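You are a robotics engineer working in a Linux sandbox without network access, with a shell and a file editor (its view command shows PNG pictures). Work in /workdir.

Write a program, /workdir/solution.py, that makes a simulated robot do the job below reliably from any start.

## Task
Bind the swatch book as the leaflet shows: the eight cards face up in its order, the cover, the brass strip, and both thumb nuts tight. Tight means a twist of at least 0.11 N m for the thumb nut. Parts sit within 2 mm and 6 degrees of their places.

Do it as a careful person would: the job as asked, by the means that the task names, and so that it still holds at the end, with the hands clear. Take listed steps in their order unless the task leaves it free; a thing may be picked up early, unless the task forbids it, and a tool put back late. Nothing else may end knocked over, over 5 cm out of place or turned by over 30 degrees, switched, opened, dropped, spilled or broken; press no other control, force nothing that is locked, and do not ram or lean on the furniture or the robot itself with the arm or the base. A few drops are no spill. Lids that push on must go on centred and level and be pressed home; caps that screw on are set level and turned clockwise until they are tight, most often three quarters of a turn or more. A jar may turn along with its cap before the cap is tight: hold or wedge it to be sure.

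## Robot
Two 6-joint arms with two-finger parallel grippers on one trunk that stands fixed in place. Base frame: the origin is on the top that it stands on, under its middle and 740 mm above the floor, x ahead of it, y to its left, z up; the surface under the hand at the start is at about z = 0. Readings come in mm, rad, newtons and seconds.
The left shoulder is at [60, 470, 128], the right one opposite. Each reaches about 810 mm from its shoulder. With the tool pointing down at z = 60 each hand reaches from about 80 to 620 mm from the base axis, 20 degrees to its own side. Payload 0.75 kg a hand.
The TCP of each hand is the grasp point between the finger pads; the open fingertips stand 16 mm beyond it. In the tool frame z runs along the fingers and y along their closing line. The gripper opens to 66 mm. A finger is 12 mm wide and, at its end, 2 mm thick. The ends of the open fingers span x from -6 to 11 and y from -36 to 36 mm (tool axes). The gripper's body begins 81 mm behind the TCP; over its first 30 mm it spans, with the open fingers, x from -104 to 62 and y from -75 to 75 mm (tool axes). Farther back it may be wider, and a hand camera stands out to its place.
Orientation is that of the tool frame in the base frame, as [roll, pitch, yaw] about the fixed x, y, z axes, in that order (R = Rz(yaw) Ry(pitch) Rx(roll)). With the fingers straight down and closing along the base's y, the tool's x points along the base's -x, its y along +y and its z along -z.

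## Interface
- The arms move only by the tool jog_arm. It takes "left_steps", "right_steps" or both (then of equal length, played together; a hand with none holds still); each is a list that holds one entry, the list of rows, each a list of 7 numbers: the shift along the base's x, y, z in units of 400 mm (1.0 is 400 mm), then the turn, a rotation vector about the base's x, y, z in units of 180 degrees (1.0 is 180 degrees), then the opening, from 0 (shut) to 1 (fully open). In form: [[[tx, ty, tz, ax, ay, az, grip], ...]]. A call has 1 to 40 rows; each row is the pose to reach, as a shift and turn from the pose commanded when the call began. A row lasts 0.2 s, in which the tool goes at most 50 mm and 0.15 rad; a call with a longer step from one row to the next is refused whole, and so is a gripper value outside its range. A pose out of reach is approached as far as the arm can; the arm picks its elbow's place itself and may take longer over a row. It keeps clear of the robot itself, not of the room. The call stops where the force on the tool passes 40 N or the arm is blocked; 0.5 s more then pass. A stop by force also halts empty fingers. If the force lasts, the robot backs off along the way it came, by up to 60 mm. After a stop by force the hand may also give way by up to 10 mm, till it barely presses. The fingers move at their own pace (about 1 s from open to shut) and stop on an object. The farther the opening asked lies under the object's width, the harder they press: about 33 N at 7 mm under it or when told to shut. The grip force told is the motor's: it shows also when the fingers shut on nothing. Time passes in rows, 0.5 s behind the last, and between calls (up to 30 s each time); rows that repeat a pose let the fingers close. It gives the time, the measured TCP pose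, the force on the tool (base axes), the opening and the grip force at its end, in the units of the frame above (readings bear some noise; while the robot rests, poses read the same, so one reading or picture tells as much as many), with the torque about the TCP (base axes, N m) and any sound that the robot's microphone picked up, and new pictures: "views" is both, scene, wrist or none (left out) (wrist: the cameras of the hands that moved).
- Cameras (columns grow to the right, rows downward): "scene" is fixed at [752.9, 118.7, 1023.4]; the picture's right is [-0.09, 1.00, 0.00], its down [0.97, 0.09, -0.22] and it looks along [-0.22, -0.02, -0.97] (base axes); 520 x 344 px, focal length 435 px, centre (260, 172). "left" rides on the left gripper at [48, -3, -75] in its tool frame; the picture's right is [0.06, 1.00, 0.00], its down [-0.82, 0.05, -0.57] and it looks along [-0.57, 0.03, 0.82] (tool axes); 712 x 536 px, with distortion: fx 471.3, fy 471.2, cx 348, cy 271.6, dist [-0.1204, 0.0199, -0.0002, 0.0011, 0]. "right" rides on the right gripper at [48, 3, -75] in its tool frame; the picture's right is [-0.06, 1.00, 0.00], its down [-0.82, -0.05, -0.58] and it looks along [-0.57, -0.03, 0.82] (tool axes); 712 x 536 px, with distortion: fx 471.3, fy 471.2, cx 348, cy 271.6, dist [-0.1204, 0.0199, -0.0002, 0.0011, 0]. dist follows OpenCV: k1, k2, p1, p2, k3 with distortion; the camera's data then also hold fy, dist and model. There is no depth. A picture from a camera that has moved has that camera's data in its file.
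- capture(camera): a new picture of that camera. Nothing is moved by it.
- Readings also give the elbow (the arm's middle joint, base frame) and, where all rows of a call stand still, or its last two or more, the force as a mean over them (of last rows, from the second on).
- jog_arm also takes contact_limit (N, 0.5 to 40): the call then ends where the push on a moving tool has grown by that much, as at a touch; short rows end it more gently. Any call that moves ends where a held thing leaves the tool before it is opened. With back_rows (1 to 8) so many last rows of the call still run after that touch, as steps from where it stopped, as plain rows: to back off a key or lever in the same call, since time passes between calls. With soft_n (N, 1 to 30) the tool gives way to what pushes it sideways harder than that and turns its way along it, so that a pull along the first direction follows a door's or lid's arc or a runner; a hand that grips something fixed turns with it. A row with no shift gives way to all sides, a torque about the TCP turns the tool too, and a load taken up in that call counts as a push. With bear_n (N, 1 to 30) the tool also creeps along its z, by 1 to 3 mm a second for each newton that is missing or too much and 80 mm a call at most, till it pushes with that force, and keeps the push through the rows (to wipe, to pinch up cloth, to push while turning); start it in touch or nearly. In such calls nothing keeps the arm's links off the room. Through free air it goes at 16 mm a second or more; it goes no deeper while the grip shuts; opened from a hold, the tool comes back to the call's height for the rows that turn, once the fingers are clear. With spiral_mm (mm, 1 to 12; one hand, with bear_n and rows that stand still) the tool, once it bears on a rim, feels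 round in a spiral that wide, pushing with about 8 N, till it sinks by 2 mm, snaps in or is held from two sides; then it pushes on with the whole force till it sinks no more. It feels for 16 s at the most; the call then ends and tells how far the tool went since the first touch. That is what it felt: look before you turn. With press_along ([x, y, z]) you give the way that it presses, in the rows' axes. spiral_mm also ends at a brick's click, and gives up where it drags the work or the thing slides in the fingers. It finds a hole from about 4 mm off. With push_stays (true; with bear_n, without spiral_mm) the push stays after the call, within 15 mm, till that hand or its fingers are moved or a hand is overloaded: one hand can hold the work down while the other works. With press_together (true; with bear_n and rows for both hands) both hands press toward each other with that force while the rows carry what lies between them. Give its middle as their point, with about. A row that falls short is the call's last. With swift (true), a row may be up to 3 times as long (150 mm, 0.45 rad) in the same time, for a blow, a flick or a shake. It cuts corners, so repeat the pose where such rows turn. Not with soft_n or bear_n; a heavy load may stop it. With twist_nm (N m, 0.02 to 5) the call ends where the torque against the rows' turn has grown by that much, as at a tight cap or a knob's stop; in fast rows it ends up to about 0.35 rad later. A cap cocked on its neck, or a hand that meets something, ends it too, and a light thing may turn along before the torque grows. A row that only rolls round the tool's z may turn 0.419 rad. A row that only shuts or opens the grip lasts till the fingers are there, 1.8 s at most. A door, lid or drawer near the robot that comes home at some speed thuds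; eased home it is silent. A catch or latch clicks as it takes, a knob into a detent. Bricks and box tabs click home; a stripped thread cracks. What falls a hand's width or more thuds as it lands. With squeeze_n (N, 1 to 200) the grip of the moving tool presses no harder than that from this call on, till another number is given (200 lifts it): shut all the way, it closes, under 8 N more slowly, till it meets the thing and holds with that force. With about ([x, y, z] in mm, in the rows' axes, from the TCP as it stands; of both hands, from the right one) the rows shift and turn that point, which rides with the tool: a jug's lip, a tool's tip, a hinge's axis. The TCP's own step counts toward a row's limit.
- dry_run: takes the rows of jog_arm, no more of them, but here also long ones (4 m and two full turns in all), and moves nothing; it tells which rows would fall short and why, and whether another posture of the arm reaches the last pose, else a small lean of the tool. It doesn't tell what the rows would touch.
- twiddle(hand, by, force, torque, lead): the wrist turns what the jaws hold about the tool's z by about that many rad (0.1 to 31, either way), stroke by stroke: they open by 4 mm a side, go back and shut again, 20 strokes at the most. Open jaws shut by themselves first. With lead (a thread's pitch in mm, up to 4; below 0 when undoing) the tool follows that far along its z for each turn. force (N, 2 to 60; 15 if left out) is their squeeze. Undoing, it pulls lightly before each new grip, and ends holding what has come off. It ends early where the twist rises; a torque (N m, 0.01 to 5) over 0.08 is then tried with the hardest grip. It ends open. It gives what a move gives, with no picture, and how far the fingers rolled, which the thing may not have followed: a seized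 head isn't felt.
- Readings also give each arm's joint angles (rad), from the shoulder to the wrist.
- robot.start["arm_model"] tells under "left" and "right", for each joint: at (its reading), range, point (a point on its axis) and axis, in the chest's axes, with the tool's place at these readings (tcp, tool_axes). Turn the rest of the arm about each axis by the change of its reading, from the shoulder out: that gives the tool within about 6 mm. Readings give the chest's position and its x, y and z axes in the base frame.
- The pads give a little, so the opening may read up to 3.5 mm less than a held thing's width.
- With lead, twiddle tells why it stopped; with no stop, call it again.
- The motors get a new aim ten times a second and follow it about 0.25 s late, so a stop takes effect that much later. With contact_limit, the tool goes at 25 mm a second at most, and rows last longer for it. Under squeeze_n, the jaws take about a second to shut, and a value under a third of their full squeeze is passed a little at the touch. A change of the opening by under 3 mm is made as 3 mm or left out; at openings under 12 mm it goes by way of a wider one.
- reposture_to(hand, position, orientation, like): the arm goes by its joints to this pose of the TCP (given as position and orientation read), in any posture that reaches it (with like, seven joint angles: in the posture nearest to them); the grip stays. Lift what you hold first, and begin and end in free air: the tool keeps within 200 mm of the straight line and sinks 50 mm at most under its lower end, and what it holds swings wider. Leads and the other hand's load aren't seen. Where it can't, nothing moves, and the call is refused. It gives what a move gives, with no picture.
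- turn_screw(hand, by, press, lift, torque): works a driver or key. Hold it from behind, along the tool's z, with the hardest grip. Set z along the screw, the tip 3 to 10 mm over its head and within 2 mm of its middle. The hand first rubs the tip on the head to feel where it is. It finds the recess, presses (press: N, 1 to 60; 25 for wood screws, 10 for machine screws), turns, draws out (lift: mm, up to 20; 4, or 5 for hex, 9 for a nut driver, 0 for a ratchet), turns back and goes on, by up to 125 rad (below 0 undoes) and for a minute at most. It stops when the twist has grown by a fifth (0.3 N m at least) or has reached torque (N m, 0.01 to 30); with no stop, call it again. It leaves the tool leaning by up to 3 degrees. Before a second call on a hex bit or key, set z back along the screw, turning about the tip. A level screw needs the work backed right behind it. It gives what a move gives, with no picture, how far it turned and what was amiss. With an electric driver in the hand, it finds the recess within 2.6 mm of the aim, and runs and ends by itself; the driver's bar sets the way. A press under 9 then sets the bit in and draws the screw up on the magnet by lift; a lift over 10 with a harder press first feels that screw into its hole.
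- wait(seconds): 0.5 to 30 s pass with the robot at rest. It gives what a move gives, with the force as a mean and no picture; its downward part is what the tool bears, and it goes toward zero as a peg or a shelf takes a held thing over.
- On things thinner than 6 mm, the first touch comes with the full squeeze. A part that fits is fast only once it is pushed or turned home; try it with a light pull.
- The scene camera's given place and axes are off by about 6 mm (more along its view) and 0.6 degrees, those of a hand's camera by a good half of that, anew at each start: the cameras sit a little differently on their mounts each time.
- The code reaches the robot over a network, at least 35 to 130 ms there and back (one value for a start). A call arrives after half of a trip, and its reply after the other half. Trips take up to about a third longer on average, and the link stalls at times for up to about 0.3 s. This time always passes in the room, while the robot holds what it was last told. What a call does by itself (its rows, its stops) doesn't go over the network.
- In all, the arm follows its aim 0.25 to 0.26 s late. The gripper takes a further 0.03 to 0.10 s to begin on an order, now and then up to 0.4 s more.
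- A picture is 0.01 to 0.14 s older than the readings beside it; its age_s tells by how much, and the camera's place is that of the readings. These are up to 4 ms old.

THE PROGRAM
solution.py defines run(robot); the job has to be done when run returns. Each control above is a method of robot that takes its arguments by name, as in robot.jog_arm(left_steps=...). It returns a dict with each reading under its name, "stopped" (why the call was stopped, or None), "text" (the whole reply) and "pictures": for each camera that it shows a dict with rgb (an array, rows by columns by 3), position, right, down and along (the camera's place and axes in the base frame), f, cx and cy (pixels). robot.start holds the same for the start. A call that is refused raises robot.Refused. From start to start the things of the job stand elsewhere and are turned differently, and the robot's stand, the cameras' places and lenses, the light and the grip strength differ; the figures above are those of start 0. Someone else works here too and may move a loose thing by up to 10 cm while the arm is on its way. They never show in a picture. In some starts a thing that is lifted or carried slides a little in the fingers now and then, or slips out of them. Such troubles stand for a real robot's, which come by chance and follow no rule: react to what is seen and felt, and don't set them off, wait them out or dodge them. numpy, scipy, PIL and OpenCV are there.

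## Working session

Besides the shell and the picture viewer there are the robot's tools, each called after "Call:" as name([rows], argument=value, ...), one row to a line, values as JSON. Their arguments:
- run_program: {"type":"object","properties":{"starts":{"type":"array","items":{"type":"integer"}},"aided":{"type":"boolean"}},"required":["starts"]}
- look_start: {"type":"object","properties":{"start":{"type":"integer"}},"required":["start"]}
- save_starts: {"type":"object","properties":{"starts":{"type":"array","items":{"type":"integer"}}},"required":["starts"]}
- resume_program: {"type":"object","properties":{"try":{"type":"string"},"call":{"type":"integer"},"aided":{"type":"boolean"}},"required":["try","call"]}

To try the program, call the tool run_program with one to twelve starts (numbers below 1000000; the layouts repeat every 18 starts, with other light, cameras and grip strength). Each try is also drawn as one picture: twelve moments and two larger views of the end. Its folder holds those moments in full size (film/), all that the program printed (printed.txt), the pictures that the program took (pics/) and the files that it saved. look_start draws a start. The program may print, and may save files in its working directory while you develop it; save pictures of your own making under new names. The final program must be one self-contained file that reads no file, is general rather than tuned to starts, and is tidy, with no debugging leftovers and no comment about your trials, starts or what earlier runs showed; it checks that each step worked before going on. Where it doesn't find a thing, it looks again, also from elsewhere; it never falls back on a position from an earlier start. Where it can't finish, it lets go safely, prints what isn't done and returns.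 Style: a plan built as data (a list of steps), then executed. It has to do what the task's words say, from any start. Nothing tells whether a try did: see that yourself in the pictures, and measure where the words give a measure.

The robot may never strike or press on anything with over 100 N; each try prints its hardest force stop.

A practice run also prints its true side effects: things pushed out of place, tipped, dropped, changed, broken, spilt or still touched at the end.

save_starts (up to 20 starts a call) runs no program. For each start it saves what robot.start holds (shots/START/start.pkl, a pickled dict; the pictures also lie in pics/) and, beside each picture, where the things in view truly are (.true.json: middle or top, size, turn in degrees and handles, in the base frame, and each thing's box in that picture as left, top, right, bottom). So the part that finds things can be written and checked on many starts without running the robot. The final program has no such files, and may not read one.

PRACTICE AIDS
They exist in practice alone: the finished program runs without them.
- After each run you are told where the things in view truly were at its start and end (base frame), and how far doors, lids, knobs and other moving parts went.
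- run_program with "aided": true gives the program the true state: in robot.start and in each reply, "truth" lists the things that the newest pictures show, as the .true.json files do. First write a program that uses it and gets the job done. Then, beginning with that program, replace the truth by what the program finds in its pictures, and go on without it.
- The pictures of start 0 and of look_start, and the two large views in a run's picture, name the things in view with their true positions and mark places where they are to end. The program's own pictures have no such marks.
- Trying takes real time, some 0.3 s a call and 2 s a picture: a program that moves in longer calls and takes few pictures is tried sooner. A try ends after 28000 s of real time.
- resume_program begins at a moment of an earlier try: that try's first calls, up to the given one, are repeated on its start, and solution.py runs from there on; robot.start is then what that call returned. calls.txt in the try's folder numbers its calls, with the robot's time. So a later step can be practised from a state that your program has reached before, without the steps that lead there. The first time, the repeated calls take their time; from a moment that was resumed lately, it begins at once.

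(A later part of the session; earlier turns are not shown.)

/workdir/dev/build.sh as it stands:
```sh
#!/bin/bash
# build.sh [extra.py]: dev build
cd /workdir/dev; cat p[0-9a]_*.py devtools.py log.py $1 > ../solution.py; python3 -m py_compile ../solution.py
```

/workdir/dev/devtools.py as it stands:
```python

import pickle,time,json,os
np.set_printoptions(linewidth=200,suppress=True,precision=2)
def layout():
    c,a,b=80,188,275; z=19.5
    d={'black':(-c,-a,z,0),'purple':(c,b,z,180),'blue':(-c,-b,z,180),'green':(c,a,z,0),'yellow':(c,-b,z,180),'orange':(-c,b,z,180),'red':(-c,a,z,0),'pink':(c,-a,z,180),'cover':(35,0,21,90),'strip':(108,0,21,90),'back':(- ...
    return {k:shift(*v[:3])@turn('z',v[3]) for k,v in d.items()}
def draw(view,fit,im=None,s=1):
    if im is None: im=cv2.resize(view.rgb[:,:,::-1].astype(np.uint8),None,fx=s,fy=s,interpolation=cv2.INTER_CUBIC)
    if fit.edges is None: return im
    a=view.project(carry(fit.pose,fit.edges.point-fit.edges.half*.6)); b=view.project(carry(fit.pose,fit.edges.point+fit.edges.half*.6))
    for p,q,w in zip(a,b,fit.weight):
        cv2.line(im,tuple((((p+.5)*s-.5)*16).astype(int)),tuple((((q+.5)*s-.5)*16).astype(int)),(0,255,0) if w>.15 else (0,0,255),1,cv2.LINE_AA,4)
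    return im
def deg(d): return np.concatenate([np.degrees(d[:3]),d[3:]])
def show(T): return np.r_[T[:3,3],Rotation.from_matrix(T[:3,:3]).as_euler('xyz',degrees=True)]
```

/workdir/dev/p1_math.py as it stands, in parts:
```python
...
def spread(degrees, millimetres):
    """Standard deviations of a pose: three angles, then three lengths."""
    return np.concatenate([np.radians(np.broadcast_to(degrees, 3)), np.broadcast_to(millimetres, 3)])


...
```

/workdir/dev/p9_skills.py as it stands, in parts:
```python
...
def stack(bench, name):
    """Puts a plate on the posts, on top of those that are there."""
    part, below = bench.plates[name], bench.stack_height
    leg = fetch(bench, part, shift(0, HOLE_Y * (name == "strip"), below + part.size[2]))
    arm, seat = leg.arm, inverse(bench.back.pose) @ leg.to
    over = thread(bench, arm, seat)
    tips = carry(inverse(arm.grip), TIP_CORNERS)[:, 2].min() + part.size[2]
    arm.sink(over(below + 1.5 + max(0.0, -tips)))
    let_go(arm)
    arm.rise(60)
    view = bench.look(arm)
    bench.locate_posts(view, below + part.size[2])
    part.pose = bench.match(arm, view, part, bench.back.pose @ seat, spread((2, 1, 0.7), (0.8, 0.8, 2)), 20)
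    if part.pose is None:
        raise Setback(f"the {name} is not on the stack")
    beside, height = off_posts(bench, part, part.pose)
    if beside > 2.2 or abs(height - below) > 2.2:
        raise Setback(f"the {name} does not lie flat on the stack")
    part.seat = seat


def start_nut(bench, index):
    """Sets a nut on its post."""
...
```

View /tmp/m.png

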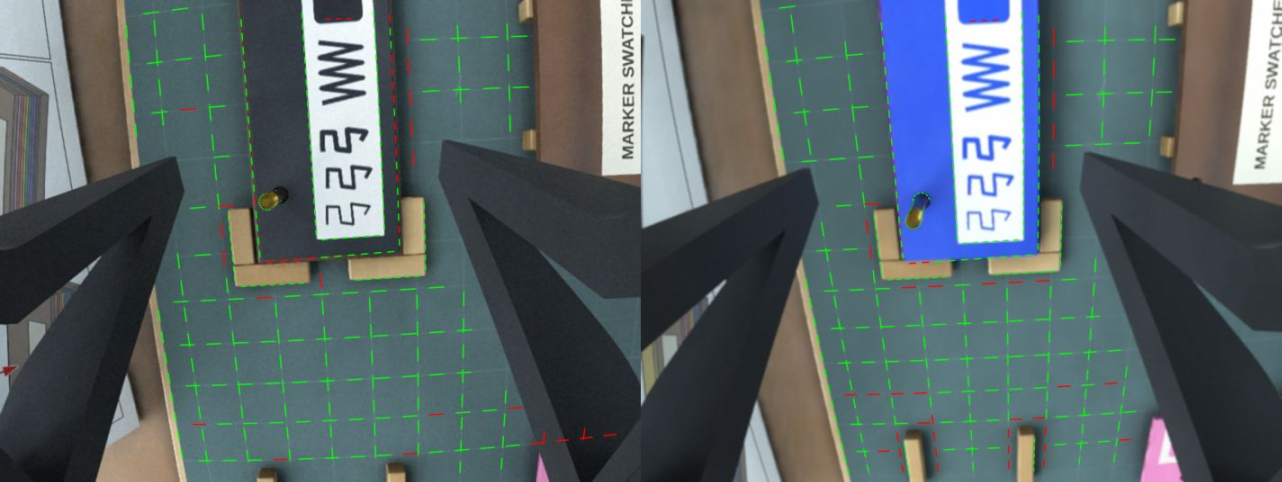

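```bash
cd /workdir/dev; python3 - <<'E'
s=open('p9_skills.py').read()
s=s.replace("spread((2, 1, 0.7), (0.8, 0.8, 2)), 20)","spread((4, 1, 0.7), (0.8, 0.8, 3)), 24)")
s=s.replace("if beside > 2.2 or abs(height - below) > 2.2:","if beside > 2.2 or not -2.5 < height - below < 9:")
s=s.replace("    part.seat = seat\n\n\ndef start_nut","    part.pose, part.seat = bench.back.pose @ seat, seat\n\n\ndef start_nut")
open('p9_skills.py','w').write(s)
E
./build.sh
```

```text
(no output)
```

Call:
run_program(starts=[20,27,23,25,22,24], aided=true)

```text
start 20: the program ran to its end; ended at 1173 s after 665 calls; force stops 0; side effects: swatch cover is still touched; picture: runs/030_start20/film.png
truly, at the start (base frame, mm): black swatch card middle [380.0, -138.0, 18.0], turned 0.0 degrees; purple swatch card middle [540.0, 325.0, 18.0], turned -180.0 degrees; blue swatch card middle [380.0, -225.0, 18.0], turned -180.0 degrees; green swatch card middle [540.0, 238.0, 18.0], turned 0.0 degrees; yellow swatch card middle [540.0, -225.0, 18.0], turned -180.0 degrees; orange swatch card middle [380.0, 325.0, 18.0], turned -180.0 degrees; red swatch card middle [380.0, 238.0, 18.0], turned 0.0 degrees; pink swatch card middle [540.0, -138.0, 18.0], turned -180.0 degrees; swatch book cover middle [495.0, 50.0, 19.0], turned 90.0 degrees; brass strip middle [568.0, 50.0, 19.0], turned 90.0 degrees; thumb nut middle [312.0, 105.0, 16.0], turned -103.0 degrees; thumb nut middle [369.0, 173.0, 16.0], turned 21.0 degrees; swatch book leaflet middle [171.0, 25.0, 133.0], turned 89.0 degrees; swatch book back middle [385.0, 50.0, 32.0], turned 90.0 degrees; swatch work board middle [460.0, 50.0, 9.0], turned 90.0 degrees
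truly, at the end (base frame, mm): black swatch card middle [383.0, 51.0, 18.0], turned 90.0 degrees; purple swatch card middle [384.0, 51.0, 21.0], turned 91.0 degrees; blue swatch card middle [384.0, 51.0, 23.0], turned 89.0 degrees; green swatch card middle [384.0, 50.0, 25.0], turned 90.0 degrees; yellow swatch card middle [384.0, 51.0, 28.0], turned 90.0 degrees; orange swatch card middle [384.0, 51.0, 30.0], turned 90.0 degrees; red swatch card middle [384.0, 51.0, 33.0], turned 90.0 degrees; pink swatch card middle [385.0, 50.0, 35.0], turned 90.0 degrees; swatch book cover middle [456.0, 44.0, 17.0], turned 88.0 degrees; brass strip middle [568.0, 50.0, 19.0], turned 90.0 degrees; thumb nut middle [369.0, 173.0, 16.0], turned 21.0 degrees; swatch work board middle [460.0, 50.0, 9.0], turned 90.0 degrees; swatch book back middle [384.0, 50.0, 32.0], turned 90.0 degrees; swatch book leaflet middle [171.0, 25.0, 133.0], turned 89.0 degrees
Trouble with 'put the cover on the posts': the left arm was stopped: stopped in row 10 (left hand): the held thing left the tool; the commanded pose is now the measured one
Trouble with 'put the cover on the posts': the fingers did not close on the cover
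Trouble with 'put the cover on the posts': the fingers did not close on the cover
Trouble with 'put the cover on the posts': the fingers did not close on the cover
Trouble with 'put the cover on the posts': the fingers did not close on the cover
Not done: put the cover on the posts; put the strip on the posts; set thumb nut 1 on its post; set thumb nut 2 on its post; tighten thumb nut 1; tighten thumb nut 2; take the hands clear
real 1304.6481924057007 cpu 41.711799062

start 27: the program ran to its end; ended at 1805 s after 1027 calls; force stops 0; side effects: none; picture: runs/030_start27/film.png
truly, at the start (base frame, mm): black swatch card middle [380.0, -88.0, 18.0], turned 0.0 degrees; purple swatch card middle [540.0, 375.0, 18.0], turned 180.0 degrees; blue swatch card middle [380.0, -175.0, 18.0], turned 180.0 degrees; green swatch card middle [540.0, 288.0, 18.0], turned 0.0 degrees; yellow swatch card middle [540.0, -175.0, 18.0], turned 180.0 degrees; orange swatch card middle [380.0, 375.0, 18.0], turned 180.0 degrees; red swatch card middle [380.0, 288.0, 18.0], turned 0.0 degrees; pink swatch card middle [540.0, -88.0, 18.0], turned 180.0 degrees; swatch book cover middle [495.0, 100.0, 19.0], turned 90.0 degrees; brass strip middle [568.0, 100.0, 19.0], turned 90.0 degrees; thumb nut middle [614.0, 172.0, 16.0], turned -96.0 degrees; thumb nut middle [366.0, 215.0, 16.0], turned 123.0 degrees; swatch book leaflet middle [181.0, 157.0, 133.0], turned 93.0 degrees; swatch book back middle [385.0, 100.0, 32.0], turned 90.0 degrees; swatch work board middle [460.0, 100.0, 9.0], turned 90.0 degrees
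truly, at the end (base frame, mm): black swatch card middle [391.0, 89.0, 18.0], turned 90.0 degrees; purple swatch card middle [392.0, 90.0, 21.0], turned 90.0 degrees; blue swatch card middle [392.0, 90.0, 23.0], turned 90.0 degrees; green swatch card middle [393.0, 90.0, 26.0], turned 90.0 degrees; yellow swatch card middle [391.0, 90.0, 28.0], turned 90.0 degrees; red swatch card middle [391.0, 89.0, 33.0], turned 90.0 degrees; pink swatch card middle [393.0, 90.0, 36.0], turned 90.0 degrees; swatch book cover middle [392.0, 90.0, 39.0], turned 90.0 degrees; brass strip middle [375.0, 89.0, 43.0], turned 90.0 degrees; thumb nut middle [374.0, 130.0, 51.0], turned 75.0 degrees; thumb nut middle [374.0, 50.0, 51.0], turned 93.0 degrees; swatch book leaflet middle [181.0, 157.0, 133.0], turned 93.0 degrees; swatch book back middle [392.0, 90.0, 32.0], turned 90.0 degrees; swatch work board middle [466.0, 91.0, 9.0], turned 90.0 degrees
Trouble with 'tighten thumb nut 2': the left arm was stopped: stopped in row 20 (left hand): the held thing left the tool; the commanded pose is now the measured one
The swatch book is bound.
real 2697.352950811386 cpu 59.08143063

start 23: the program ran to its end; ended at 1655 s after 955 calls; force stops 0; side effects: none; picture: runs/030_start23/film.png
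truly, at the start (base frame, mm): black swatch card middle [380.0, -138.0, 18.0], turned 0.0 degrees; purple swatch card middle [540.0, 325.0, 18.0], turned 180.0 degrees; blue swatch card middle [380.0, -225.0, 18.0], turned 180.0 degrees; green swatch card middle [540.0, 238.0, 18.0], turned 0.0 degrees; yellow swatch card middle [540.0, -225.0, 18.0], turned 180.0 degrees; orange swatch card middle [380.0, 325.0, 18.0], turned 180.0 degrees; red swatch card middle [380.0, 238.0, 18.0], turned 0.0 degrees; pink swatch card middle [540.0, -138.0, 18.0], turned 180.0 degrees; swatch book cover middle [495.0, 50.0, 19.0], turned 90.0 degrees; brass strip middle [568.0, 50.0, 19.0], turned 90.0 degrees; thumb nut middle [350.0, 159.0, 16.0], turned -111.0 degrees; thumb nut middle [505.0, -73.0, 16.0], turned -165.0 degrees; swatch book leaflet middle [174.0, 22.0, 133.0], turned 88.0 degrees; swatch book back middle [385.0, 50.0, 32.0], turned 90.0 degrees; swatch work board middle [460.0, 50.0, 9.0], turned 90.0 degrees
truly, at the end (base frame, mm): blue swatch card middle [385.0, 49.0, 23.0], turned 90.0 degrees; green swatch card middle [385.0, 49.0, 26.0], turned 89.0 degrees; yellow swatch card middle [386.0, 48.0, 28.0], turned 90.0 degrees; orange swatch card middle [386.0, 48.0, 31.0], turned 89.0 degrees; red swatch card middle [385.0, 48.0, 33.0], turned 89.0 degrees; pink swatch card middle [385.0, 49.0, 36.0], turned 89.0 degrees; swatch book cover middle [385.0, 48.0, 39.0], turned 89.0 degrees; brass strip middle [368.0, 49.0, 43.0], turned 89.0 degrees; thumb nut middle [367.0, 9.0, 51.0], turned -139.0 degrees; thumb nut middle [368.0, 89.0, 51.0], turned 125.0 degrees; swatch book back middle [385.0, 49.0, 32.0], turned 89.0 degrees
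The swatch book is bound.
real 2343.5136482715607 cpu 52.323571053

start 25: the program ran to its end; ended at 1626 s after 931 calls; force stops 0; side effects: none; picture: runs/030_start25/film.png
truly, at the start (base frame, mm): black swatch card middle [380.0, -88.0, 18.0], turned 0.0 degrees; purple swatch card middle [540.0, 375.0, 18.0], turned 180.0 degrees; blue swatch card middle [380.0, -175.0, 18.0], turned 180.0 degrees; green swatch card middle [540.0, 288.0, 18.0], turned 0.0 degrees; yellow swatch card middle [540.0, -175.0, 18.0], turned 180.0 degrees; orange swatch card middle [380.0, 375.0, 18.0], turned 180.0 degrees; red swatch card middle [380.0, 288.0, 18.0], turned 0.0 degrees; pink swatch card middle [540.0, -88.0, 18.0], turned 180.0 degrees; swatch book cover middle [495.0, 100.0, 19.0], turned 90.0 degrees; brass strip middle [568.0, 100.0, 19.0], turned 90.0 degrees; thumb nut middle [329.0, 195.0, 16.0], turned -22.0 degrees; thumb nut middle [614.0, 134.0, 16.0], turned 36.0 degrees; swatch book leaflet middle [185.0, 85.0, 133.0], turned 89.0 degrees; swatch book back middle [385.0, 100.0, 32.0], turned 90.0 degrees; swatch work board middle [460.0, 100.0, 9.0], turned 90.0 degrees
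truly, at the end (base frame, mm): blue swatch card middle [385.0, 100.0, 23.0], turned 90.0 degrees; orange swatch card middle [385.0, 101.0, 31.0], turned 90.0 degrees; red swatch card middle [385.0, 99.0, 33.0], turned 89.0 degrees; pink swatch card middle [386.0, 99.0, 36.0], turned 89.0 degrees; swatch book cover middle [385.0, 100.0, 39.0], turned 89.0 degrees; brass strip middle [368.0, 99.0, 43.0], turned 90.0 degrees; thumb nut middle [367.0, 60.0, 51.0], turned -41.0 degrees; thumb nut middle [368.0, 140.0, 51.0], turned -81.0 degrees; swatch book back middle [386.0, 100.0, 32.0], turned 89.0 degrees; swatch work board middle [460.0, 100.0, 9.0], turned 90.0 degrees; swatch book leaflet middle [185.0, 85.0, 133.0], turned 89.0 degrees
The swatch book is bound.
real 2397.51083612442 cpu 53.818051358

start 22: the program ran to its end; ended at 209 s after 112 calls; force stops 0; side effects: none; picture: runs/030_start22/film.png
truly, at the start (base frame, mm): black swatch card middle [380.0, -88.0, 18.0], turned 0.0 degrees; purple swatch card middle [540.0, 375.0, 18.0], turned 180.0 degrees; blue swatch card middle [380.0, -175.0, 18.0], turned 180.0 degrees; green swatch card middle [540.0, 288.0, 18.0], turned 0.0 degrees; yellow swatch card middle [540.0, -175.0, 18.0], turned 180.0 degrees; orange swatch card middle [380.0, 375.0, 18.0], turned 180.0 degrees; red swatch card middle [380.0, 288.0, 18.0], turned 0.0 degrees; pink swatch card middle [540.0, -88.0, 18.0], turned 180.0 degrees; swatch book cover middle [495.0, 100.0, 19.0], turned 90.0 degrees; brass strip middle [568.0, 100.0, 19.0], turned 90.0 degrees; thumb nut middle [317.0, 165.0, 16.0], turned 87.0 degrees; thumb nut middle [603.0, 53.0, 16.0], turned -126.0 degrees; swatch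 book leaflet middle [179.0, 83.0, 133.0], turned 88.0 degrees; swatch book back middle [385.0, 100.0, 32.0], turned 90.0 degrees; swatch work board middle [460.0, 100.0, 9.0], turned 90.0 degrees
truly, at the end (base frame, mm): black swatch card middle [385.0, 99.0, 18.0], turned 90.0 degrees; purple swatch card middle [384.0, 100.0, 21.0], turned 91.0 degrees; blue swatch card middle [380.0, -175.0, 18.0], turned 180.0 degrees; green swatch card middle [540.0, 288.0, 18.0], turned 0.0 degrees; yellow swatch card middle [540.0, -175.0, 18.0], turned 180.0 degrees; orange swatch card middle [380.0, 375.0, 18.0], turned 180.0 degrees; red swatch card middle [380.0, 288.0, 18.0], turned 0.0 degrees; pink swatch card middle [540.0, -88.0, 18.0], turned 180.0 degrees; swatch book cover middle [495.0, 100.0, 19.0], turned 90.0 degrees; brass strip middle [568.0, 100.0, 19.0], turned 90.0 degrees; thumb nut middle [317.0, 165.0, 16.0], turned 87.0 degrees; thumb nut middle [603.0, 53.0, 16.0], turned -126.0 degrees; swatch book back middle [384.0, 99.0, 32.0], turned 90.0 degrees; swatch work board middle [460.0, 100.0, 9.0], turned 90.0 degrees; swatch book leaflet middle [179.0, 83.0, 133.0], turned 88.0 degrees
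Trouble with 'put the purple on the posts': the left arm was stopped: stopped in row 1 (left hand): the held thing left the tool; the commanded pose is now the measured one
Trouble with 'put the purple on the posts': the purple is not in the fingers as it should be
Trouble with 'put the purple on the posts': the purple is not to be seen
Trouble with 'put the purple on the posts': the purple is not to be seen
Trouble with 'put the purple on the posts': the purple is not to be seen
Not done: put the purple on the posts; put the blue on the posts; put the green on the posts; put the yellow on the posts; put the orange on the posts; put the red on the posts; put the pink on the posts; put the cover on the posts; put the strip on the posts; set thumb nut 1 on its post; set thumb nut 2 on its post; tighten thumb nut 1; tighten thumb nut 2; take the hands clear
real 180.8518784046173 cpu 15.60536733

start 24: the program ran to its end; ended at 1539 s after 906 calls; force stops 0; side effects: none; picture: runs/030_start24/film.png
truly, at the start (base frame, mm): black swatch card middle [380.0, -88.0, 18.0], turned 0.0 degrees; purple swatch card middle [540.0, 375.0, 18.0], turned 180.0 degrees; blue swatch card middle [380.0, -175.0, 18.0], turned 180.0 degrees; green swatch card middle [540.0, 288.0, 18.0], turned 0.0 degrees; yellow swatch card middle [540.0, -175.0, 18.0], turned 180.0 degrees; orange swatch card middle [380.0, 375.0, 18.0], turned 180.0 degrees; red swatch card middle [380.0, 288.0, 18.0], turned 0.0 degrees; pink swatch card middle [540.0, -88.0, 18.0], turned 180.0 degrees; swatch book cover middle [495.0, 100.0, 19.0], turned 90.0 degrees; brass strip middle [568.0, 100.0, 19.0], turned 90.0 degrees; thumb nut middle [613.0, 73.0, 16.0],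 turned 38.0 degrees; thumb nut middle [329.0, 164.0, 16.0], turned -171.0 degrees; swatch book back middle [385.0, 100.0, 32.0], turned 90.0 degrees; swatch book leaflet middle [172.0, 125.0, 133.0], turned 92.0 degrees; swatch work board middle [460.0, 100.0, 9.0], turned 90.0 degrees
truly, at the end (base frame, mm): black swatch card middle [386.0, 100.0, 18.0], turned 89.0 degrees; purple swatch card middle [385.0, 100.0, 21.0], turned 90.0 degrees; blue swatch card middle [386.0, 99.0, 23.0], turned 90.0 degrees; green swatch card middle [385.0, 99.0, 26.0], turned 90.0 degrees; yellow swatch card middle [386.0, 100.0, 28.0], turned 90.0 degrees; orange swatch card middle [386.0, 100.0, 31.0], turned 90.0 degrees; red swatch card middle [385.0, 99.0, 33.0], turned 90.0 degrees; pink swatch card middle [387.0, 99.0, 36.0], turned 90.0 degrees; swatch book cover middle [387.0, 100.0, 39.0], turned 90.0 degrees; brass strip middle [368.0, 99.0, 43.0], turned 90.0 degrees; thumb nut middle [368.0, 139.0, 51.0], turned 122.0 degrees; thumb nut middle [368.0, 59.0, 51.0], turned 153.0 degrees; swatch book back middle [386.0, 99.0, 32.0], turned 90.0 degrees; swatch book leaflet middle [172.0, 125.0, 133.0], turned 92.0 degrees; swatch work board middle [460.0, 100.0, 9.0], turned 90.0 degrees
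The swatch book is bound.
real 2136.059927225113 cpu 52.491485278
```

```bash
cd /workdir/runs; ls -la --time-style=full-iso 030*/cp0.pkl | awk '{print $7,$9}'; for d in 030*; do echo $d $(grep "CHECK" $d/log.txt | awk '{print $3"/"$NF}' | tr '\n' ' '); done
```

```text
05:32:07.347873076 030_start20/cp0.pkl
05:32:17.130254143 030_start22/cp0.pkl
05:32:07.788774503 030_start23/cp0.pkl
05:32:07.459595623 030_start24/cp0.pkl
05:32:21.133791819 030_start25/cp0.pkl
05:32:06.398245741 030_start27/cp0.pkl
030_start20 0s/t1 57s/t40 120s/t103 212s/t190 323s/t299 412s/t384 563s/t533 643s/t608 706s/t678 842s/t801 896s/recover 967s/recover 1035s/recover 1108s/recover
030_start22 0s/t1 55s/t38 127s/t116 182s/recover 191s/recover 205s/recover 205s/recover
030_start23 0s/t1 59s/t42 173s/t162 262s/t242 336s/t309 411s/t372 528s/t480 609s/t552 671s/t615 804s/t742 901s/t833 968s/t902 1034s/t962 1176s/t1102 1439s/t1748 1641s/t2337
030_start24 0s/t2 58s/t43 128s/t120 216s/t203 295s/t283 373s/t354 527s/t494 617s/t570 680s/t640 833s/t779 927s/t870 989s/t954 1038s/t1001 1153s/t1102 1338s/t1555 1528s/t2130
030_start25 0s/t1 55s/t37 128s/t113 202s/t178 283s/t253 366s/t324 499s/t448 575s/t514 649s/t596 809s/t740 882s/t799 990s/t926 1058s/t996 1191s/t1142 1420s/t1794 1615s/t2392
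030_start27 0s/t1 59s/t43 180s/t165 258s/t236 346s/t315 425s/t384 557s/t503 634s/t576 733s/t676 914s/t840 994s/t908 1088s/t1048 1139s/t1103 1244s/t1207 1459s/t1768 1686s/recover 1793s/t2692
```

```bash
cd /workdir/runs; ls /workdir/dev; echo; sed -n '/put the cover/,$p' 030_start20/log.txt | cut -c1-150 | head -60; echo ------; sed -n '/put the purple/,$p' 030_start22/log.txt | cut -c1-150 | head -50
```

```text
build.sh
devtools.py
f.pkl
g.pkl
g2.pkl
geo.py
lib.py
log.py
mont.py
old
p1_math.py
p2_vision.py
p3_model.py
p4_kin.py
p5_arm.py
p6_survey.py
p7_bench.py
p8_route.py
p9_skills.py
pa_plan.py
t_hand.py
t_nut.py
t_plan.py
t_rest.py
t_survey.py
true.pkl
x1.py
x10.py
x2.py
x3.py
x4.py
x5.py
x6.py
x7.py
x8.py
x9.py
xr.py

CHECKPOINT 509 842s put the cover on the posts t801
== cover left c2.0 lean20 off2 from [35.  0. 21.  0.  0. 90.] 
  o82 register r24 114 0.89 d [-0.   -0.17  0.09 -0.1   0.35  0.28]
  o82 match cover r50 112 0.97 d [ 0.1   0.23 -0.    0.11  0.02 -0.09]
[525 883s] come_down left [ 0.1   0.21 -0.45 -0.19  0.33  0.49]
  o83 register r24 70 0.92 d [-0.05  0.04 -0.04 -0.09  0.1   0.31]
  o83 match cover r50 107 0.97 d [-0.03 -0.06  0.03 -0.04 -0.04 -0.1 ]
[530 888s] sink left [ 0.05  0.1  -0.57 -0.65 -1.18  1.51]
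[531 890s] grip 53.0 21.9
  o84 register r24 43 0.98 d [-0.03  0.08  0.03 -0.01 -0.12  0.04]
  o84 match cover r40 78 0.91 d [ 0.21  0.17 -0.13  0.66 -1.29  0.34]
  STOP jog_arm stopped in row 10 (left hand): the held thing left the tool; the commanded pose is now the measured one
Trouble with 'put the cover on the posts': the left arm was stopped: stopped in row 10 (left hand): the held thing left the tool; the commanded pose i
CHECKPOINT 534 896s before recover
survey [('back', [-74.0, 0.0, 90.0]), ('cover', [-5.0, -5.0, 88.0]), ('strip', [108.0, -2.0, 90.0]), ('first ', [-92.0, 124.0, 0.0]), ('second', [-150
== cover left c2.9 lean-5 off12 from [-5. -5. 21.  0.  0. 88.] 
  o86 register r24 217 0.81 d [-0.04 -0.02  0.04  0.13 -0.08 -0.05]
  o86 match cover r50 79 0.71 d [-3.7  -0.11 -1.02 -1.07 -0.18 -1.09]
[555 945s] come_down left [ 1.02  0.68  0.07 -0.72 -0.19 -0.98]
  o87 register r24 168 0.80 d [-0.03  0.    0.02  0.11 -0.04 -0.04]
  o87 match cover r50 114 0.99 d [-7.32 -0.51 -0.1   0.09  0.09 -1.11]
[561 958s] come_down left [ 0.58 -0.11 -0.12 -0.29  0.3  -1.88]
  o88 register r24 162 0.81 d [ 0.05 -0.1   0.04 -0.08  0.04  0.08]
  o88 match cover r50 117 1.00 d [-0.24  0.09 -0.02 -0.04 -0.07 -0.09]
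[567 965s] sink left [ 1.82  1.34 -1.03 -4.47 -0.5  -9.55]
[568 967s] grip 0.0 17.3
Trouble with 'put the cover on the posts': the fingers did not close on the cover
CHECKPOINT 568 967s before recover
survey [('back', [-74.0, 0.0, 90.0]), ('cover', [-5.0, -5.0, 88.0]), ('strip', [108.0, -2.0, 90.0]), ('first ', [-92.0, 124.0, 0.0]), ('second', [-150
== cover left c3.0 lean-5 off12 from [-5. -5. 21.  0.  0. 88.] 
  o90 register r24 202 0.80 d [-0.02 -0.06  0.07 -0.06  0.29  0.25]
  o90 match cover r50 113 0.97 d [-10.62  -0.43  -0.48  -0.99   0.75  -2.62]
[593 1026s] come_down left [ 0.33  0.51  0.31  0.05 -0.32 -1.33]
  o91 register r24 160 0.83 d [-0.   -0.07 -0.   -0.02  0.06  0.22]
  o91 match cover r50 116 0.99 d [-0.51  0.02  0.04 -0.03  0.05  0.07]
[599 1033s] sink left [  2.15   2.36  -0.6   -5.13   0.76 -10.73]
[600 1035s] grip 0.0 17.4
Trouble with 'put the cover on the posts': the fingers did not close on the cover
CHECKPOINT 600 1035s before recover
survey [('back', [-74.0, 0.0, 90.0]), ('cover', [-5.0, -5.0, 88.0]), ('strip', [108.0, -2.0, 90.0]), ('first ', [-92.0, 123.0, 0.0]), ('second', [-150
== cover left c3.0 lean-5 off12 from [-5. -5. 21.  0.  0. 88.] 
  o93 register r24 214 0.80 d [ 0.   -0.01 -0.01 -0.06 -0.03 -0.1 ]
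  o93 match cover r50 78 0.68 d [-3.65  0.18 -0.14 -0.87  0.4  -1.44]
[620 1083s] come_down left [ 0.32  0.12 -0.46  0.86 -0.1   0.89]
  o94 register r24 158 0.82 d [-0.02 -0.01 -0.07 -0.07 -0.18  0.11]
  o94 match cover r50 112 0.97 d [-7.53 -0.64 -0.07  0.12  0.13 -1.01]
[629 1099s] come_down left [ 0.99  0.84  0.08 -0.41  0.26 -0.61]
  o95 register r24 165 0.82 d [-0.   -0.03  0.    0.17 -0.09  0.21]
  o95 match cover r50 115 0.99 d [-0.15  0.03 -0.07  0.13 -0.09 -0.1 ]
[635 1106s] sink left [  2.77   2.71  -0.71  -3.72   0.51 -12.59]
[636 1108s] grip 0.0 17.8
Trouble with 'put the cover on the posts': the fingers did not close on the cover
CHECKPOINT 636 1108s before recover
survey [('back', [-74.0, 0.0, 90.0]), ('cover', [-5.0, -5.0, 88.0]), ('strip', [108.0, -2.0, 90.0]), ('first ', [-92.0, 124.0, 0.0]), ('second', [-150
== cover left c3.0 lean-5 off12 from [-5. -5. 21.  0.  0. 88.] 
  o97 register r24 217 0.81 d [ 0.02 -0.04 -0.03  0.05 -0.16  0.31]
  o97 match cover r50 112 0.97 d [-11.24  -0.4    0.15  -0.84  -0.38  -2.5 ]
[658 1164s] come_down left [-0.35  0.26 -0.08 -0.51  0.02 -1.27]
  o98 register r24 152 0.82 d [ 0.01 -0.07 -0.08 -0.26 -0.1  -0.05]
  o98 match cover r50 116 1.00 d [-0.54 -0.01  0.04 -0.21 -0.14  0.28]
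------
CHECKPOINT 68 127s put the purple on the posts t116
== purple left c0.1 lean-0 off-0 from [ 80.  277.   19.4   0.    0.  180. ] 
  o16 register r24 25 0.89 d [ 0.13 -0.11 -0.04 -4.38 -3.71 -1.36]
  o16 match purple r50 124 1.00 d [ 0.24  0.02 -0.04 -0.46  2.1  -0.68]
[82 158s] come_down left [-0.11 -0.05  0.26 -0.28  0.72 -1.23]
  o17 register r24 26 0.93 d [-0.12 -0.04  0.12 -0.01  0.05 -0.04]
  o17 match purple r50 117 1.00 d [ 0.17  0.02 -0.06  0.03 -0.14  0.07]
[86 162s] sink left [-0.21  0.01 -0.    0.7   1.    0.67]
[87 164s] grip 53.3 12.3
  o18 register r24 10 0.59 d [-0.03  0.04  0.05  0.15  0.1   0.08]
  o18 match purple r40 108 0.96 d [ 0.21 -0.01  0.21 -0.09  0.7   0.09]
  o19 register r24 102 0.72 d [ 0.18 -0.23  0.05  0.54 -2.66  0.47]
  o19 match purple r40 110 0.98 d [-0.08 -0.55 -0.02  0.02 -0.03 -3.54]
  STOP jog_arm stopped in row 1 (left hand): the held thing left the tool; the commanded pose is now the measured one
Trouble with 'put the purple on the posts': the left arm was stopped: stopped in row 1 (left hand): the held thing left the tool; the commanded pose i
CHECKPOINT 98 182s before recover
  o20 register r24 2 0.33 d [ 0.   -0.02 -0.02 -0.21  0.   -0.  ]
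  o20 register r80 25 0.76 d [ 0.19  0.14  0.1  -0.49  0.19  0.18]
  o20 register r12 2 0.33 d [ 0.01 -0.02 -0.02 -0.18  0.   -0.03]
  o20 match purple r40 13 0.26 d [-4.73 10.97 -3.6  -1.38 -3.96  5.07]
  o20 match purple r100 12 0.31 d [ 0.18  3.69 -1.1  14.38 -4.45  5.94]
Trouble with 'put the purple on the posts': the purple is not in the fingers as it should be
CHECKPOINT 103 191s before recover
survey [('back', [-76.0, -1.0, 90.0]), ('purple', None), ('blue', [-78.0, -275.0, -178.0]), ('green', [80.0, 188.0, 0.0]), ('yellow', [82.0, -275.0, 1
Trouble with 'put the purple on the posts': the purple is not to be seen
CHECKPOINT 110 205s before recover
survey [('back', [-76.0, -1.0, 90.0]), ('purple', None), ('blue', [-78.0, -275.0, -178.0]), ('green', [80.0, 188.0, 0.0]), ('yellow', [82.0, -275.0, 1
Trouble with 'put the purple on the posts': the purple is not to be seen
CHECKPOINT 111 205s before recover
survey [('back', [-76.0, -1.0, 90.0]), ('purple', None), ('blue', [-78.0, -275.0, -178.0]), ('green', [80.0, 188.0, 0.0]), ('yellow', [82.0, -275.0, 1
Trouble with 'put the purple on the posts': the purple is not to be seen
Not done: put the purple on the posts; put the blue on the posts; put the green on the posts; put the yellow on the posts; put the orange on the posts
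real 180.8518784046173 cpu 15.60536733
```

```bash
cd /workdir/runs; sed -n '/tighten thumb nut 1 t/,$p' 030_start27/log.txt | grep -v "grip" | cut -c1-130 | awk '/register/{printf "%s %s [%s %s %s] ", $1,$5,$(NF-2),$(NF-1),$NF; next} {print}' | cut -c1-150 | head -120
```

```text
CHECKPOINT 750 1244s tighten thumb nut 1 t1207
o120 0.94 [0.36 -0.59 -0.34]]   o120 sight_nut r36 16 1.00 d [-0.   -0.    0.   -0.08  0.03 -0.  ]
o121 0.78 [0.17 0.2 ]]   o121 sight_nut r36 14 0.88 d [ 0.    0.    0.    0.1  -0.09 -0.  ]
     off_posts 0.86 h 32.7 [-40.83  18.21  45.75   0.     0.    -0.  ]
[756 1258s] measure 5.55 [-92.62 -40.15  62.75]
[764 1270s] centre [ 0.01  0.09 -0.13  0.43  0.74]
o122 0.75 [-0.11 -0.04 0.02]]   o122 sight_nut r36 15 0.94 d [ 0.    0.   -0.    0.01 -0.05  0.  ]
[769 1277s] centre [ 0.    0.1  -0.14  0.04  0.62]
o123 0.72 [0.18 0.05 -0.13]]   o123 sight_nut r36 16 1.00 d [-0.   -0.   -0.    0.54 -0.04  0.  ]
[774 1287s] centre [-0.16 -0.2   1.02  0.04  1.29]
o124 0.70 [0.01 0.07 0.02]]   o124 sight_nut r36 15 0.94 d [ 0.    0.   -0.    0.04 -0.28  0.  ]
[787 1310s] centre [-0.08 -0.09 -0.3  -0.82  1.39]
o125 0.71 [-0.15 0.07 -0.01]]   o125 sight_nut r36 15 0.94 d [ 0.    0.   -0.    0.23  0.01  0.  ]
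[792 1320s] centre [-0.04  0.2  -0.78  0.53 -0.08]
o126 0.73 [-0.05 0.1 ]]   o126 sight_nut r36 13 0.81 d [-0.   -0.   -0.   -1.07 -0.07  0.  ]
[797 1329s] centre [ 0.01  0.09  0.51 -0.15 -0.78]
o127 0.72 [0.08 0.14 0.03]]   o127 sight_nut r36 13 0.81 d [-0.   -0.   -0.   -0.01  0.18  0.  ]
[808 1348s] centre [ 0.27 -0.1   0.09  0.27 -1.59]
o128 0.73 [0.07 -0.18 0.02]]   o128 sight_nut r36 13 0.81 d [-0.   -0.   -0.   -0.24 -0.18  0.  ]
[813 1359s] centre [ 0.25  0.09  0.17  0.88 -1.26]
o129 0.73 [-0.06 0. ]]   o129 sight_nut r36 13 0.81 d [-0.   -0.   -0.   -0.13 -0.12  0.  ]
[818 1369s] centre [ 0.1  -0.18  0.44 -0.55 -1.06]
o130 0.74 [-0. -0.06 0.08]]   o130 sight_nut r36 13 0.81 d [-0.   -0.   -0.    0.19  0.15  0.  ]
[823 1380s] centre [ 0.04 -0.07  0.49 -0.4  -0.55]
o131 0.75 [0.47 0.44 -0.06]]   o131 sight_nut r36 13 0.81 d [-0.   -0.   -0.    0.58  0.92  0.  ]
[828 1390s] centre [ 0.15 -0.01 -0.4   0.18 -0.63]
o132 0.74 [-0.17 0.07 0.05]]   o132 sight_nut r36 14 0.88 d [-0.   -0.   -0.   -0.44 -0.99  0.  ]
[833 1401s] centre [ 0.32  0.08 -0.21  0.66 -0.42]
o133 0.72 [0.08 0.01 -0.17]]   o133 sight_nut r36 15 0.94 d [-0.   -0.   -0.    0.93  0.67  0.  ]
[840 1416s] centre [-0.22 -0.12  0.14 -0.62 -0.37]
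o134 0.72 [-0.26 -0.36 -0.17]]   o134 sight_nut r36 15 0.94 d [-0.   -0.   -0.   -0.22 -1.    0.  ]
[845 1431s] centre [-0.09 -0.11  1.27 -0.07 -0.24]
  STOP jog_arm stopped in row 24 (left hand): the torque grew by the amount asked; the commanded pose is now the measured one
[848 1443s] roll 3.00 True 18.5 [-92.65 -38.39  65.82]
  STOP jog_arm stopped in row 7 (left hand): the torque grew by the amount asked; the commanded pose is now the measured one
[850 1447s] roll 0.30 True 18.6 [-92.4  -38.62  66.52]
o135 0.92 [0.18 0.57 0.08]]   o135 sight_nut r36 16 1.00 d [-0.   -0.    0.   -0.64  1.01  0.  ]
o136 0.80 [0.05 0.05 0.15]]   o136 sight_nut r36 16 1.00 d [-0.   -0.   -0.   -0.14  0.47  0.  ]
     off_posts 1.31 h 27.7 [-41.14  18.65  40.66   0.     0.    -0.  ]
[857 1459s] measure 0.46 [-93.05 -40.47  57.66]
CHECKPOINT 857 1459s tighten thumb nut 2 t1768
o137 0.94 [0.29 0.26 -0.06]]   o137 sight_nut r36 16 1.00 d [-0.   -0.    0.   -0.4  -0.39 -0.  ]
o138 0.88 [-0.15 -0.25 0.05]]   o138 sight_nut r36 14 0.88 d [-0.    0.   -0.    0.02 -0.17  0.  ]
     off_posts 1.10 h 32.7 [38.98 17.57 45.74  0.    0.   -0.  ]
[864 1477s] measure 5.54 [-92.44  39.66  62.74]
[872 1490s] centre [-0.39 -0.3   1.24 -1.01  0.5 ]
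o139 0.84 [0.09 0.32 -0.17]]   o139 sight_nut r36 15 0.94 d [ 0.    0.   -0.    0.04 -0.   -0.  ]
[879 1500s] centre [-0.01  0.26 -1.13 -0.87 -1.64]
o140 0.87 [0.05 -0.28 0.15]]   o140 sight_nut r36 16 1.00 d [-0.   -0.   -0.    0.53  0.1   0.  ]
[884 1510s] centre [ 0.12  0.02  0.77  0.81 -1.16]
o141 0.84 [0. -0.29 0.15]]   o141 sight_nut r36 15 0.94 d [ 0.    0.   -0.   -1.02 -0.36 -0.  ]
[893 1527s] centre [-0.12 -0.16 -0.1  -1.06  0.48]
o142 0.86 [-0.18 0.11 -0.03]]   o142 sight_nut r36 15 0.94 d [ 0.    0.   -0.    0.44 -0.12  0.  ]
[898 1538s] centre [-0.06 -0.11  0.13  0.92  0.6 ]
o143 0.88 [-0. 0.13 -0.27]]   o143 sight_nut r36 13 0.81 d [-0.   -0.   -0.   -0.38  0.12  0.  ]
[903 1548s] centre [-0.   -0.06 -0.42  0.46  0.66]
o144 0.86 [0.06 0.27 -0.11]]   o144 sight_nut r36 13 0.81 d [-0.   -0.   -0.    0.1   0.21  0.  ]
[908 1558s] centre [-0.19 -0.03  0.25  0.27  0.92]
o145 0.87 [-0.12 -0.19 0.08]]   o145 sight_nut r36 13 0.81 d [-0.   -0.   -0.   -0.18 -0.21  0.  ]
[913 1569s] centre [-0.16 -0.09  0.11 -0.24  1.01]
o146 0.86 [-0.5 -0.38 -0.07]]   o146 sight_nut r36 11 0.69 d [-0.   -0.   -0.   -0.15 -0.49  0.  ]
[918 1580s] centre [ 0.19 -0.02  0.72  0.77  1.02]
o147 0.85 [-0.15 -0.14 0.07]]   o147 sight_nut r36 13 0.81 d [-0.   -0.   -0.    0.02  0.48  0.  ]
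[923 1591s] centre [-0.16 -0.08  0.22 -0.64  1.23]
o148 0.82 [-0.01 -0.16 -0.15]]   o148 sight_nut r36 13 0.81 d [-0.   -0.   -0.    0.21 -0.08  0.  ]
[928 1601s] centre [-0.12  0.06  0.11  0.32  0.98]
o149 0.86 [-0.37 -0.19 0.08]]   o149 sight_nut r36 14 0.88 d [-0.   -0.   -0.   -0.2  -0.16  0.  ]
[933 1611s] centre [ 0.1  -0.09  0.2   0.52  1.16]
o150 0.83 [-0.17 -0.12 0.08]]   o150 sight_nut r36 15 0.94 d [-0.   -0.   -0.   -0.01  0.21  0.  ]
[938 1622s] centre [-0.1   0.06 -0.23  0.15  1.27]
o151 0.83 [0.02 -0.01 0.06]]   o151 sight_nut r36 16 1.00 d [-0.   -0.   -0.    0.03  0.21  0.  ]
[945 1640s] centre [-0.09 -0.19  0.06 -0.32  1.37]
o152 0.79 [-0.2 -0.07 0.21]]   o152 sight_nut r36 16 1.00 d [-0.   -0.   -0.    0.69  0.05  0.  ]
[952 1662s] centre [ 0.06  0.01 -0.79  0.85  0.97]
  STOP jog_arm stopped in row 4 (left hand): the torque grew by the amount asked; the commanded pose is now the measured one
[955 1665s] roll 3.00 True 18.8 [-91.55  39.88  65.  ]
o153 0.82 [-0.17 -0.2 -0.22]]   o153 sight_nut r36 16 1.00 d [-0.   -0.   -0.   -0.07  0.29  0.  ]
[963 1678s] centre [ 0.13  0.23 -0.56  0.61 -1.57]
  STOP jog_arm stopped in row 20 (left hand): the held thing left the tool; the commanded pose is now the measured one
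Trouble with 'tighten thumb nut 2': the left arm was stopped: stopped in row 20 (left hand): the held thing left the tool; the com
CHECKPOINT 965 1686s before recover
survey [('back', [-75.0, 1.0, 90.0])]
o155 0.94 [0.31 -0.1 -0.11]]   o155 sight_nut r36 16 1.00 d [ 0.    0.   -0.   -0.42  0.22  0.  ]
o156 0.91 [-0.28 -0.08 -0.01]]   o156 sight_nut r36 16 1.00 d [-0.   -0.   -0.    0.13 -0.46  0.  ]
     off_posts 1.32 h 27.9 [38.7  17.81 40.89  0.    0.   -0.  ]
[980 1720s] measure 0.69 [-92.68  39.37  57.89]
[988 1732s] centre [-0.12 -0.15  1.86 -0.11  0.05]
o157 0.85 [-0.08 0.24 -0.23]]   o157 sight_nut r36 16 1.00 d [-0.   -0.   -0.    0.03  0.    0.  ]
[993 1739s] centre [-0.02 -0.34  0.91 -0.3   0.16]
  STOP jog_arm stopped in row 7 (left hand): the torque grew by the amount asked; the commanded pose is now the measured one
[996 1745s] roll 3.00 True 18.6 [-93.95  39.51  65.34]
o158 0.84 [-0.33 -0.24 0.04]]   o158 sight_nut r36 16 1.00 d [-0.   -0.   -0.   -0.25 -0.93  0.  ]
[1010 1767s] centre [ 0.08  0.05  0.4   0.52 -0.11]
  STOP jog_arm stopped in row 16 (left hand): the torque grew by the amount asked; the commanded pose is now the measured one
[1013 1776s] roll 3.00 True 15.7 [-96.2   43.06  64.37]
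  STOP jog_arm stopped in row 4 (left hand): the torque grew by the amount asked; the commanded pose is now the measured one
[1015 1778s] roll 0.30 True 15.5 [-95.2   42.39  64.43]
o159 0.95 [0.46 4.49 0.13]]   o159 sight_nut r36 16 1.00 d [ 0.    0.    0.   -3.23 -2.54  0.  ]
o160 0.88 [-0.8 -4.46 0.17]]   o160 sight_nut r36 16 1.00 d [-0.   -0.   -0.   -0.24  0.01  0.  ]
     off_posts 6.10 h 27.3 [35.12 14.35 40.34  0.    0.   -0.  ]
[1023 1793s] measure 0.14 [-89.19  35.82  57.34]
CHECKPOINT 1023 1793s take the hands clear t2692
The swatch book is bound.
real 2697.352950811386 cpu 59.08143063
```

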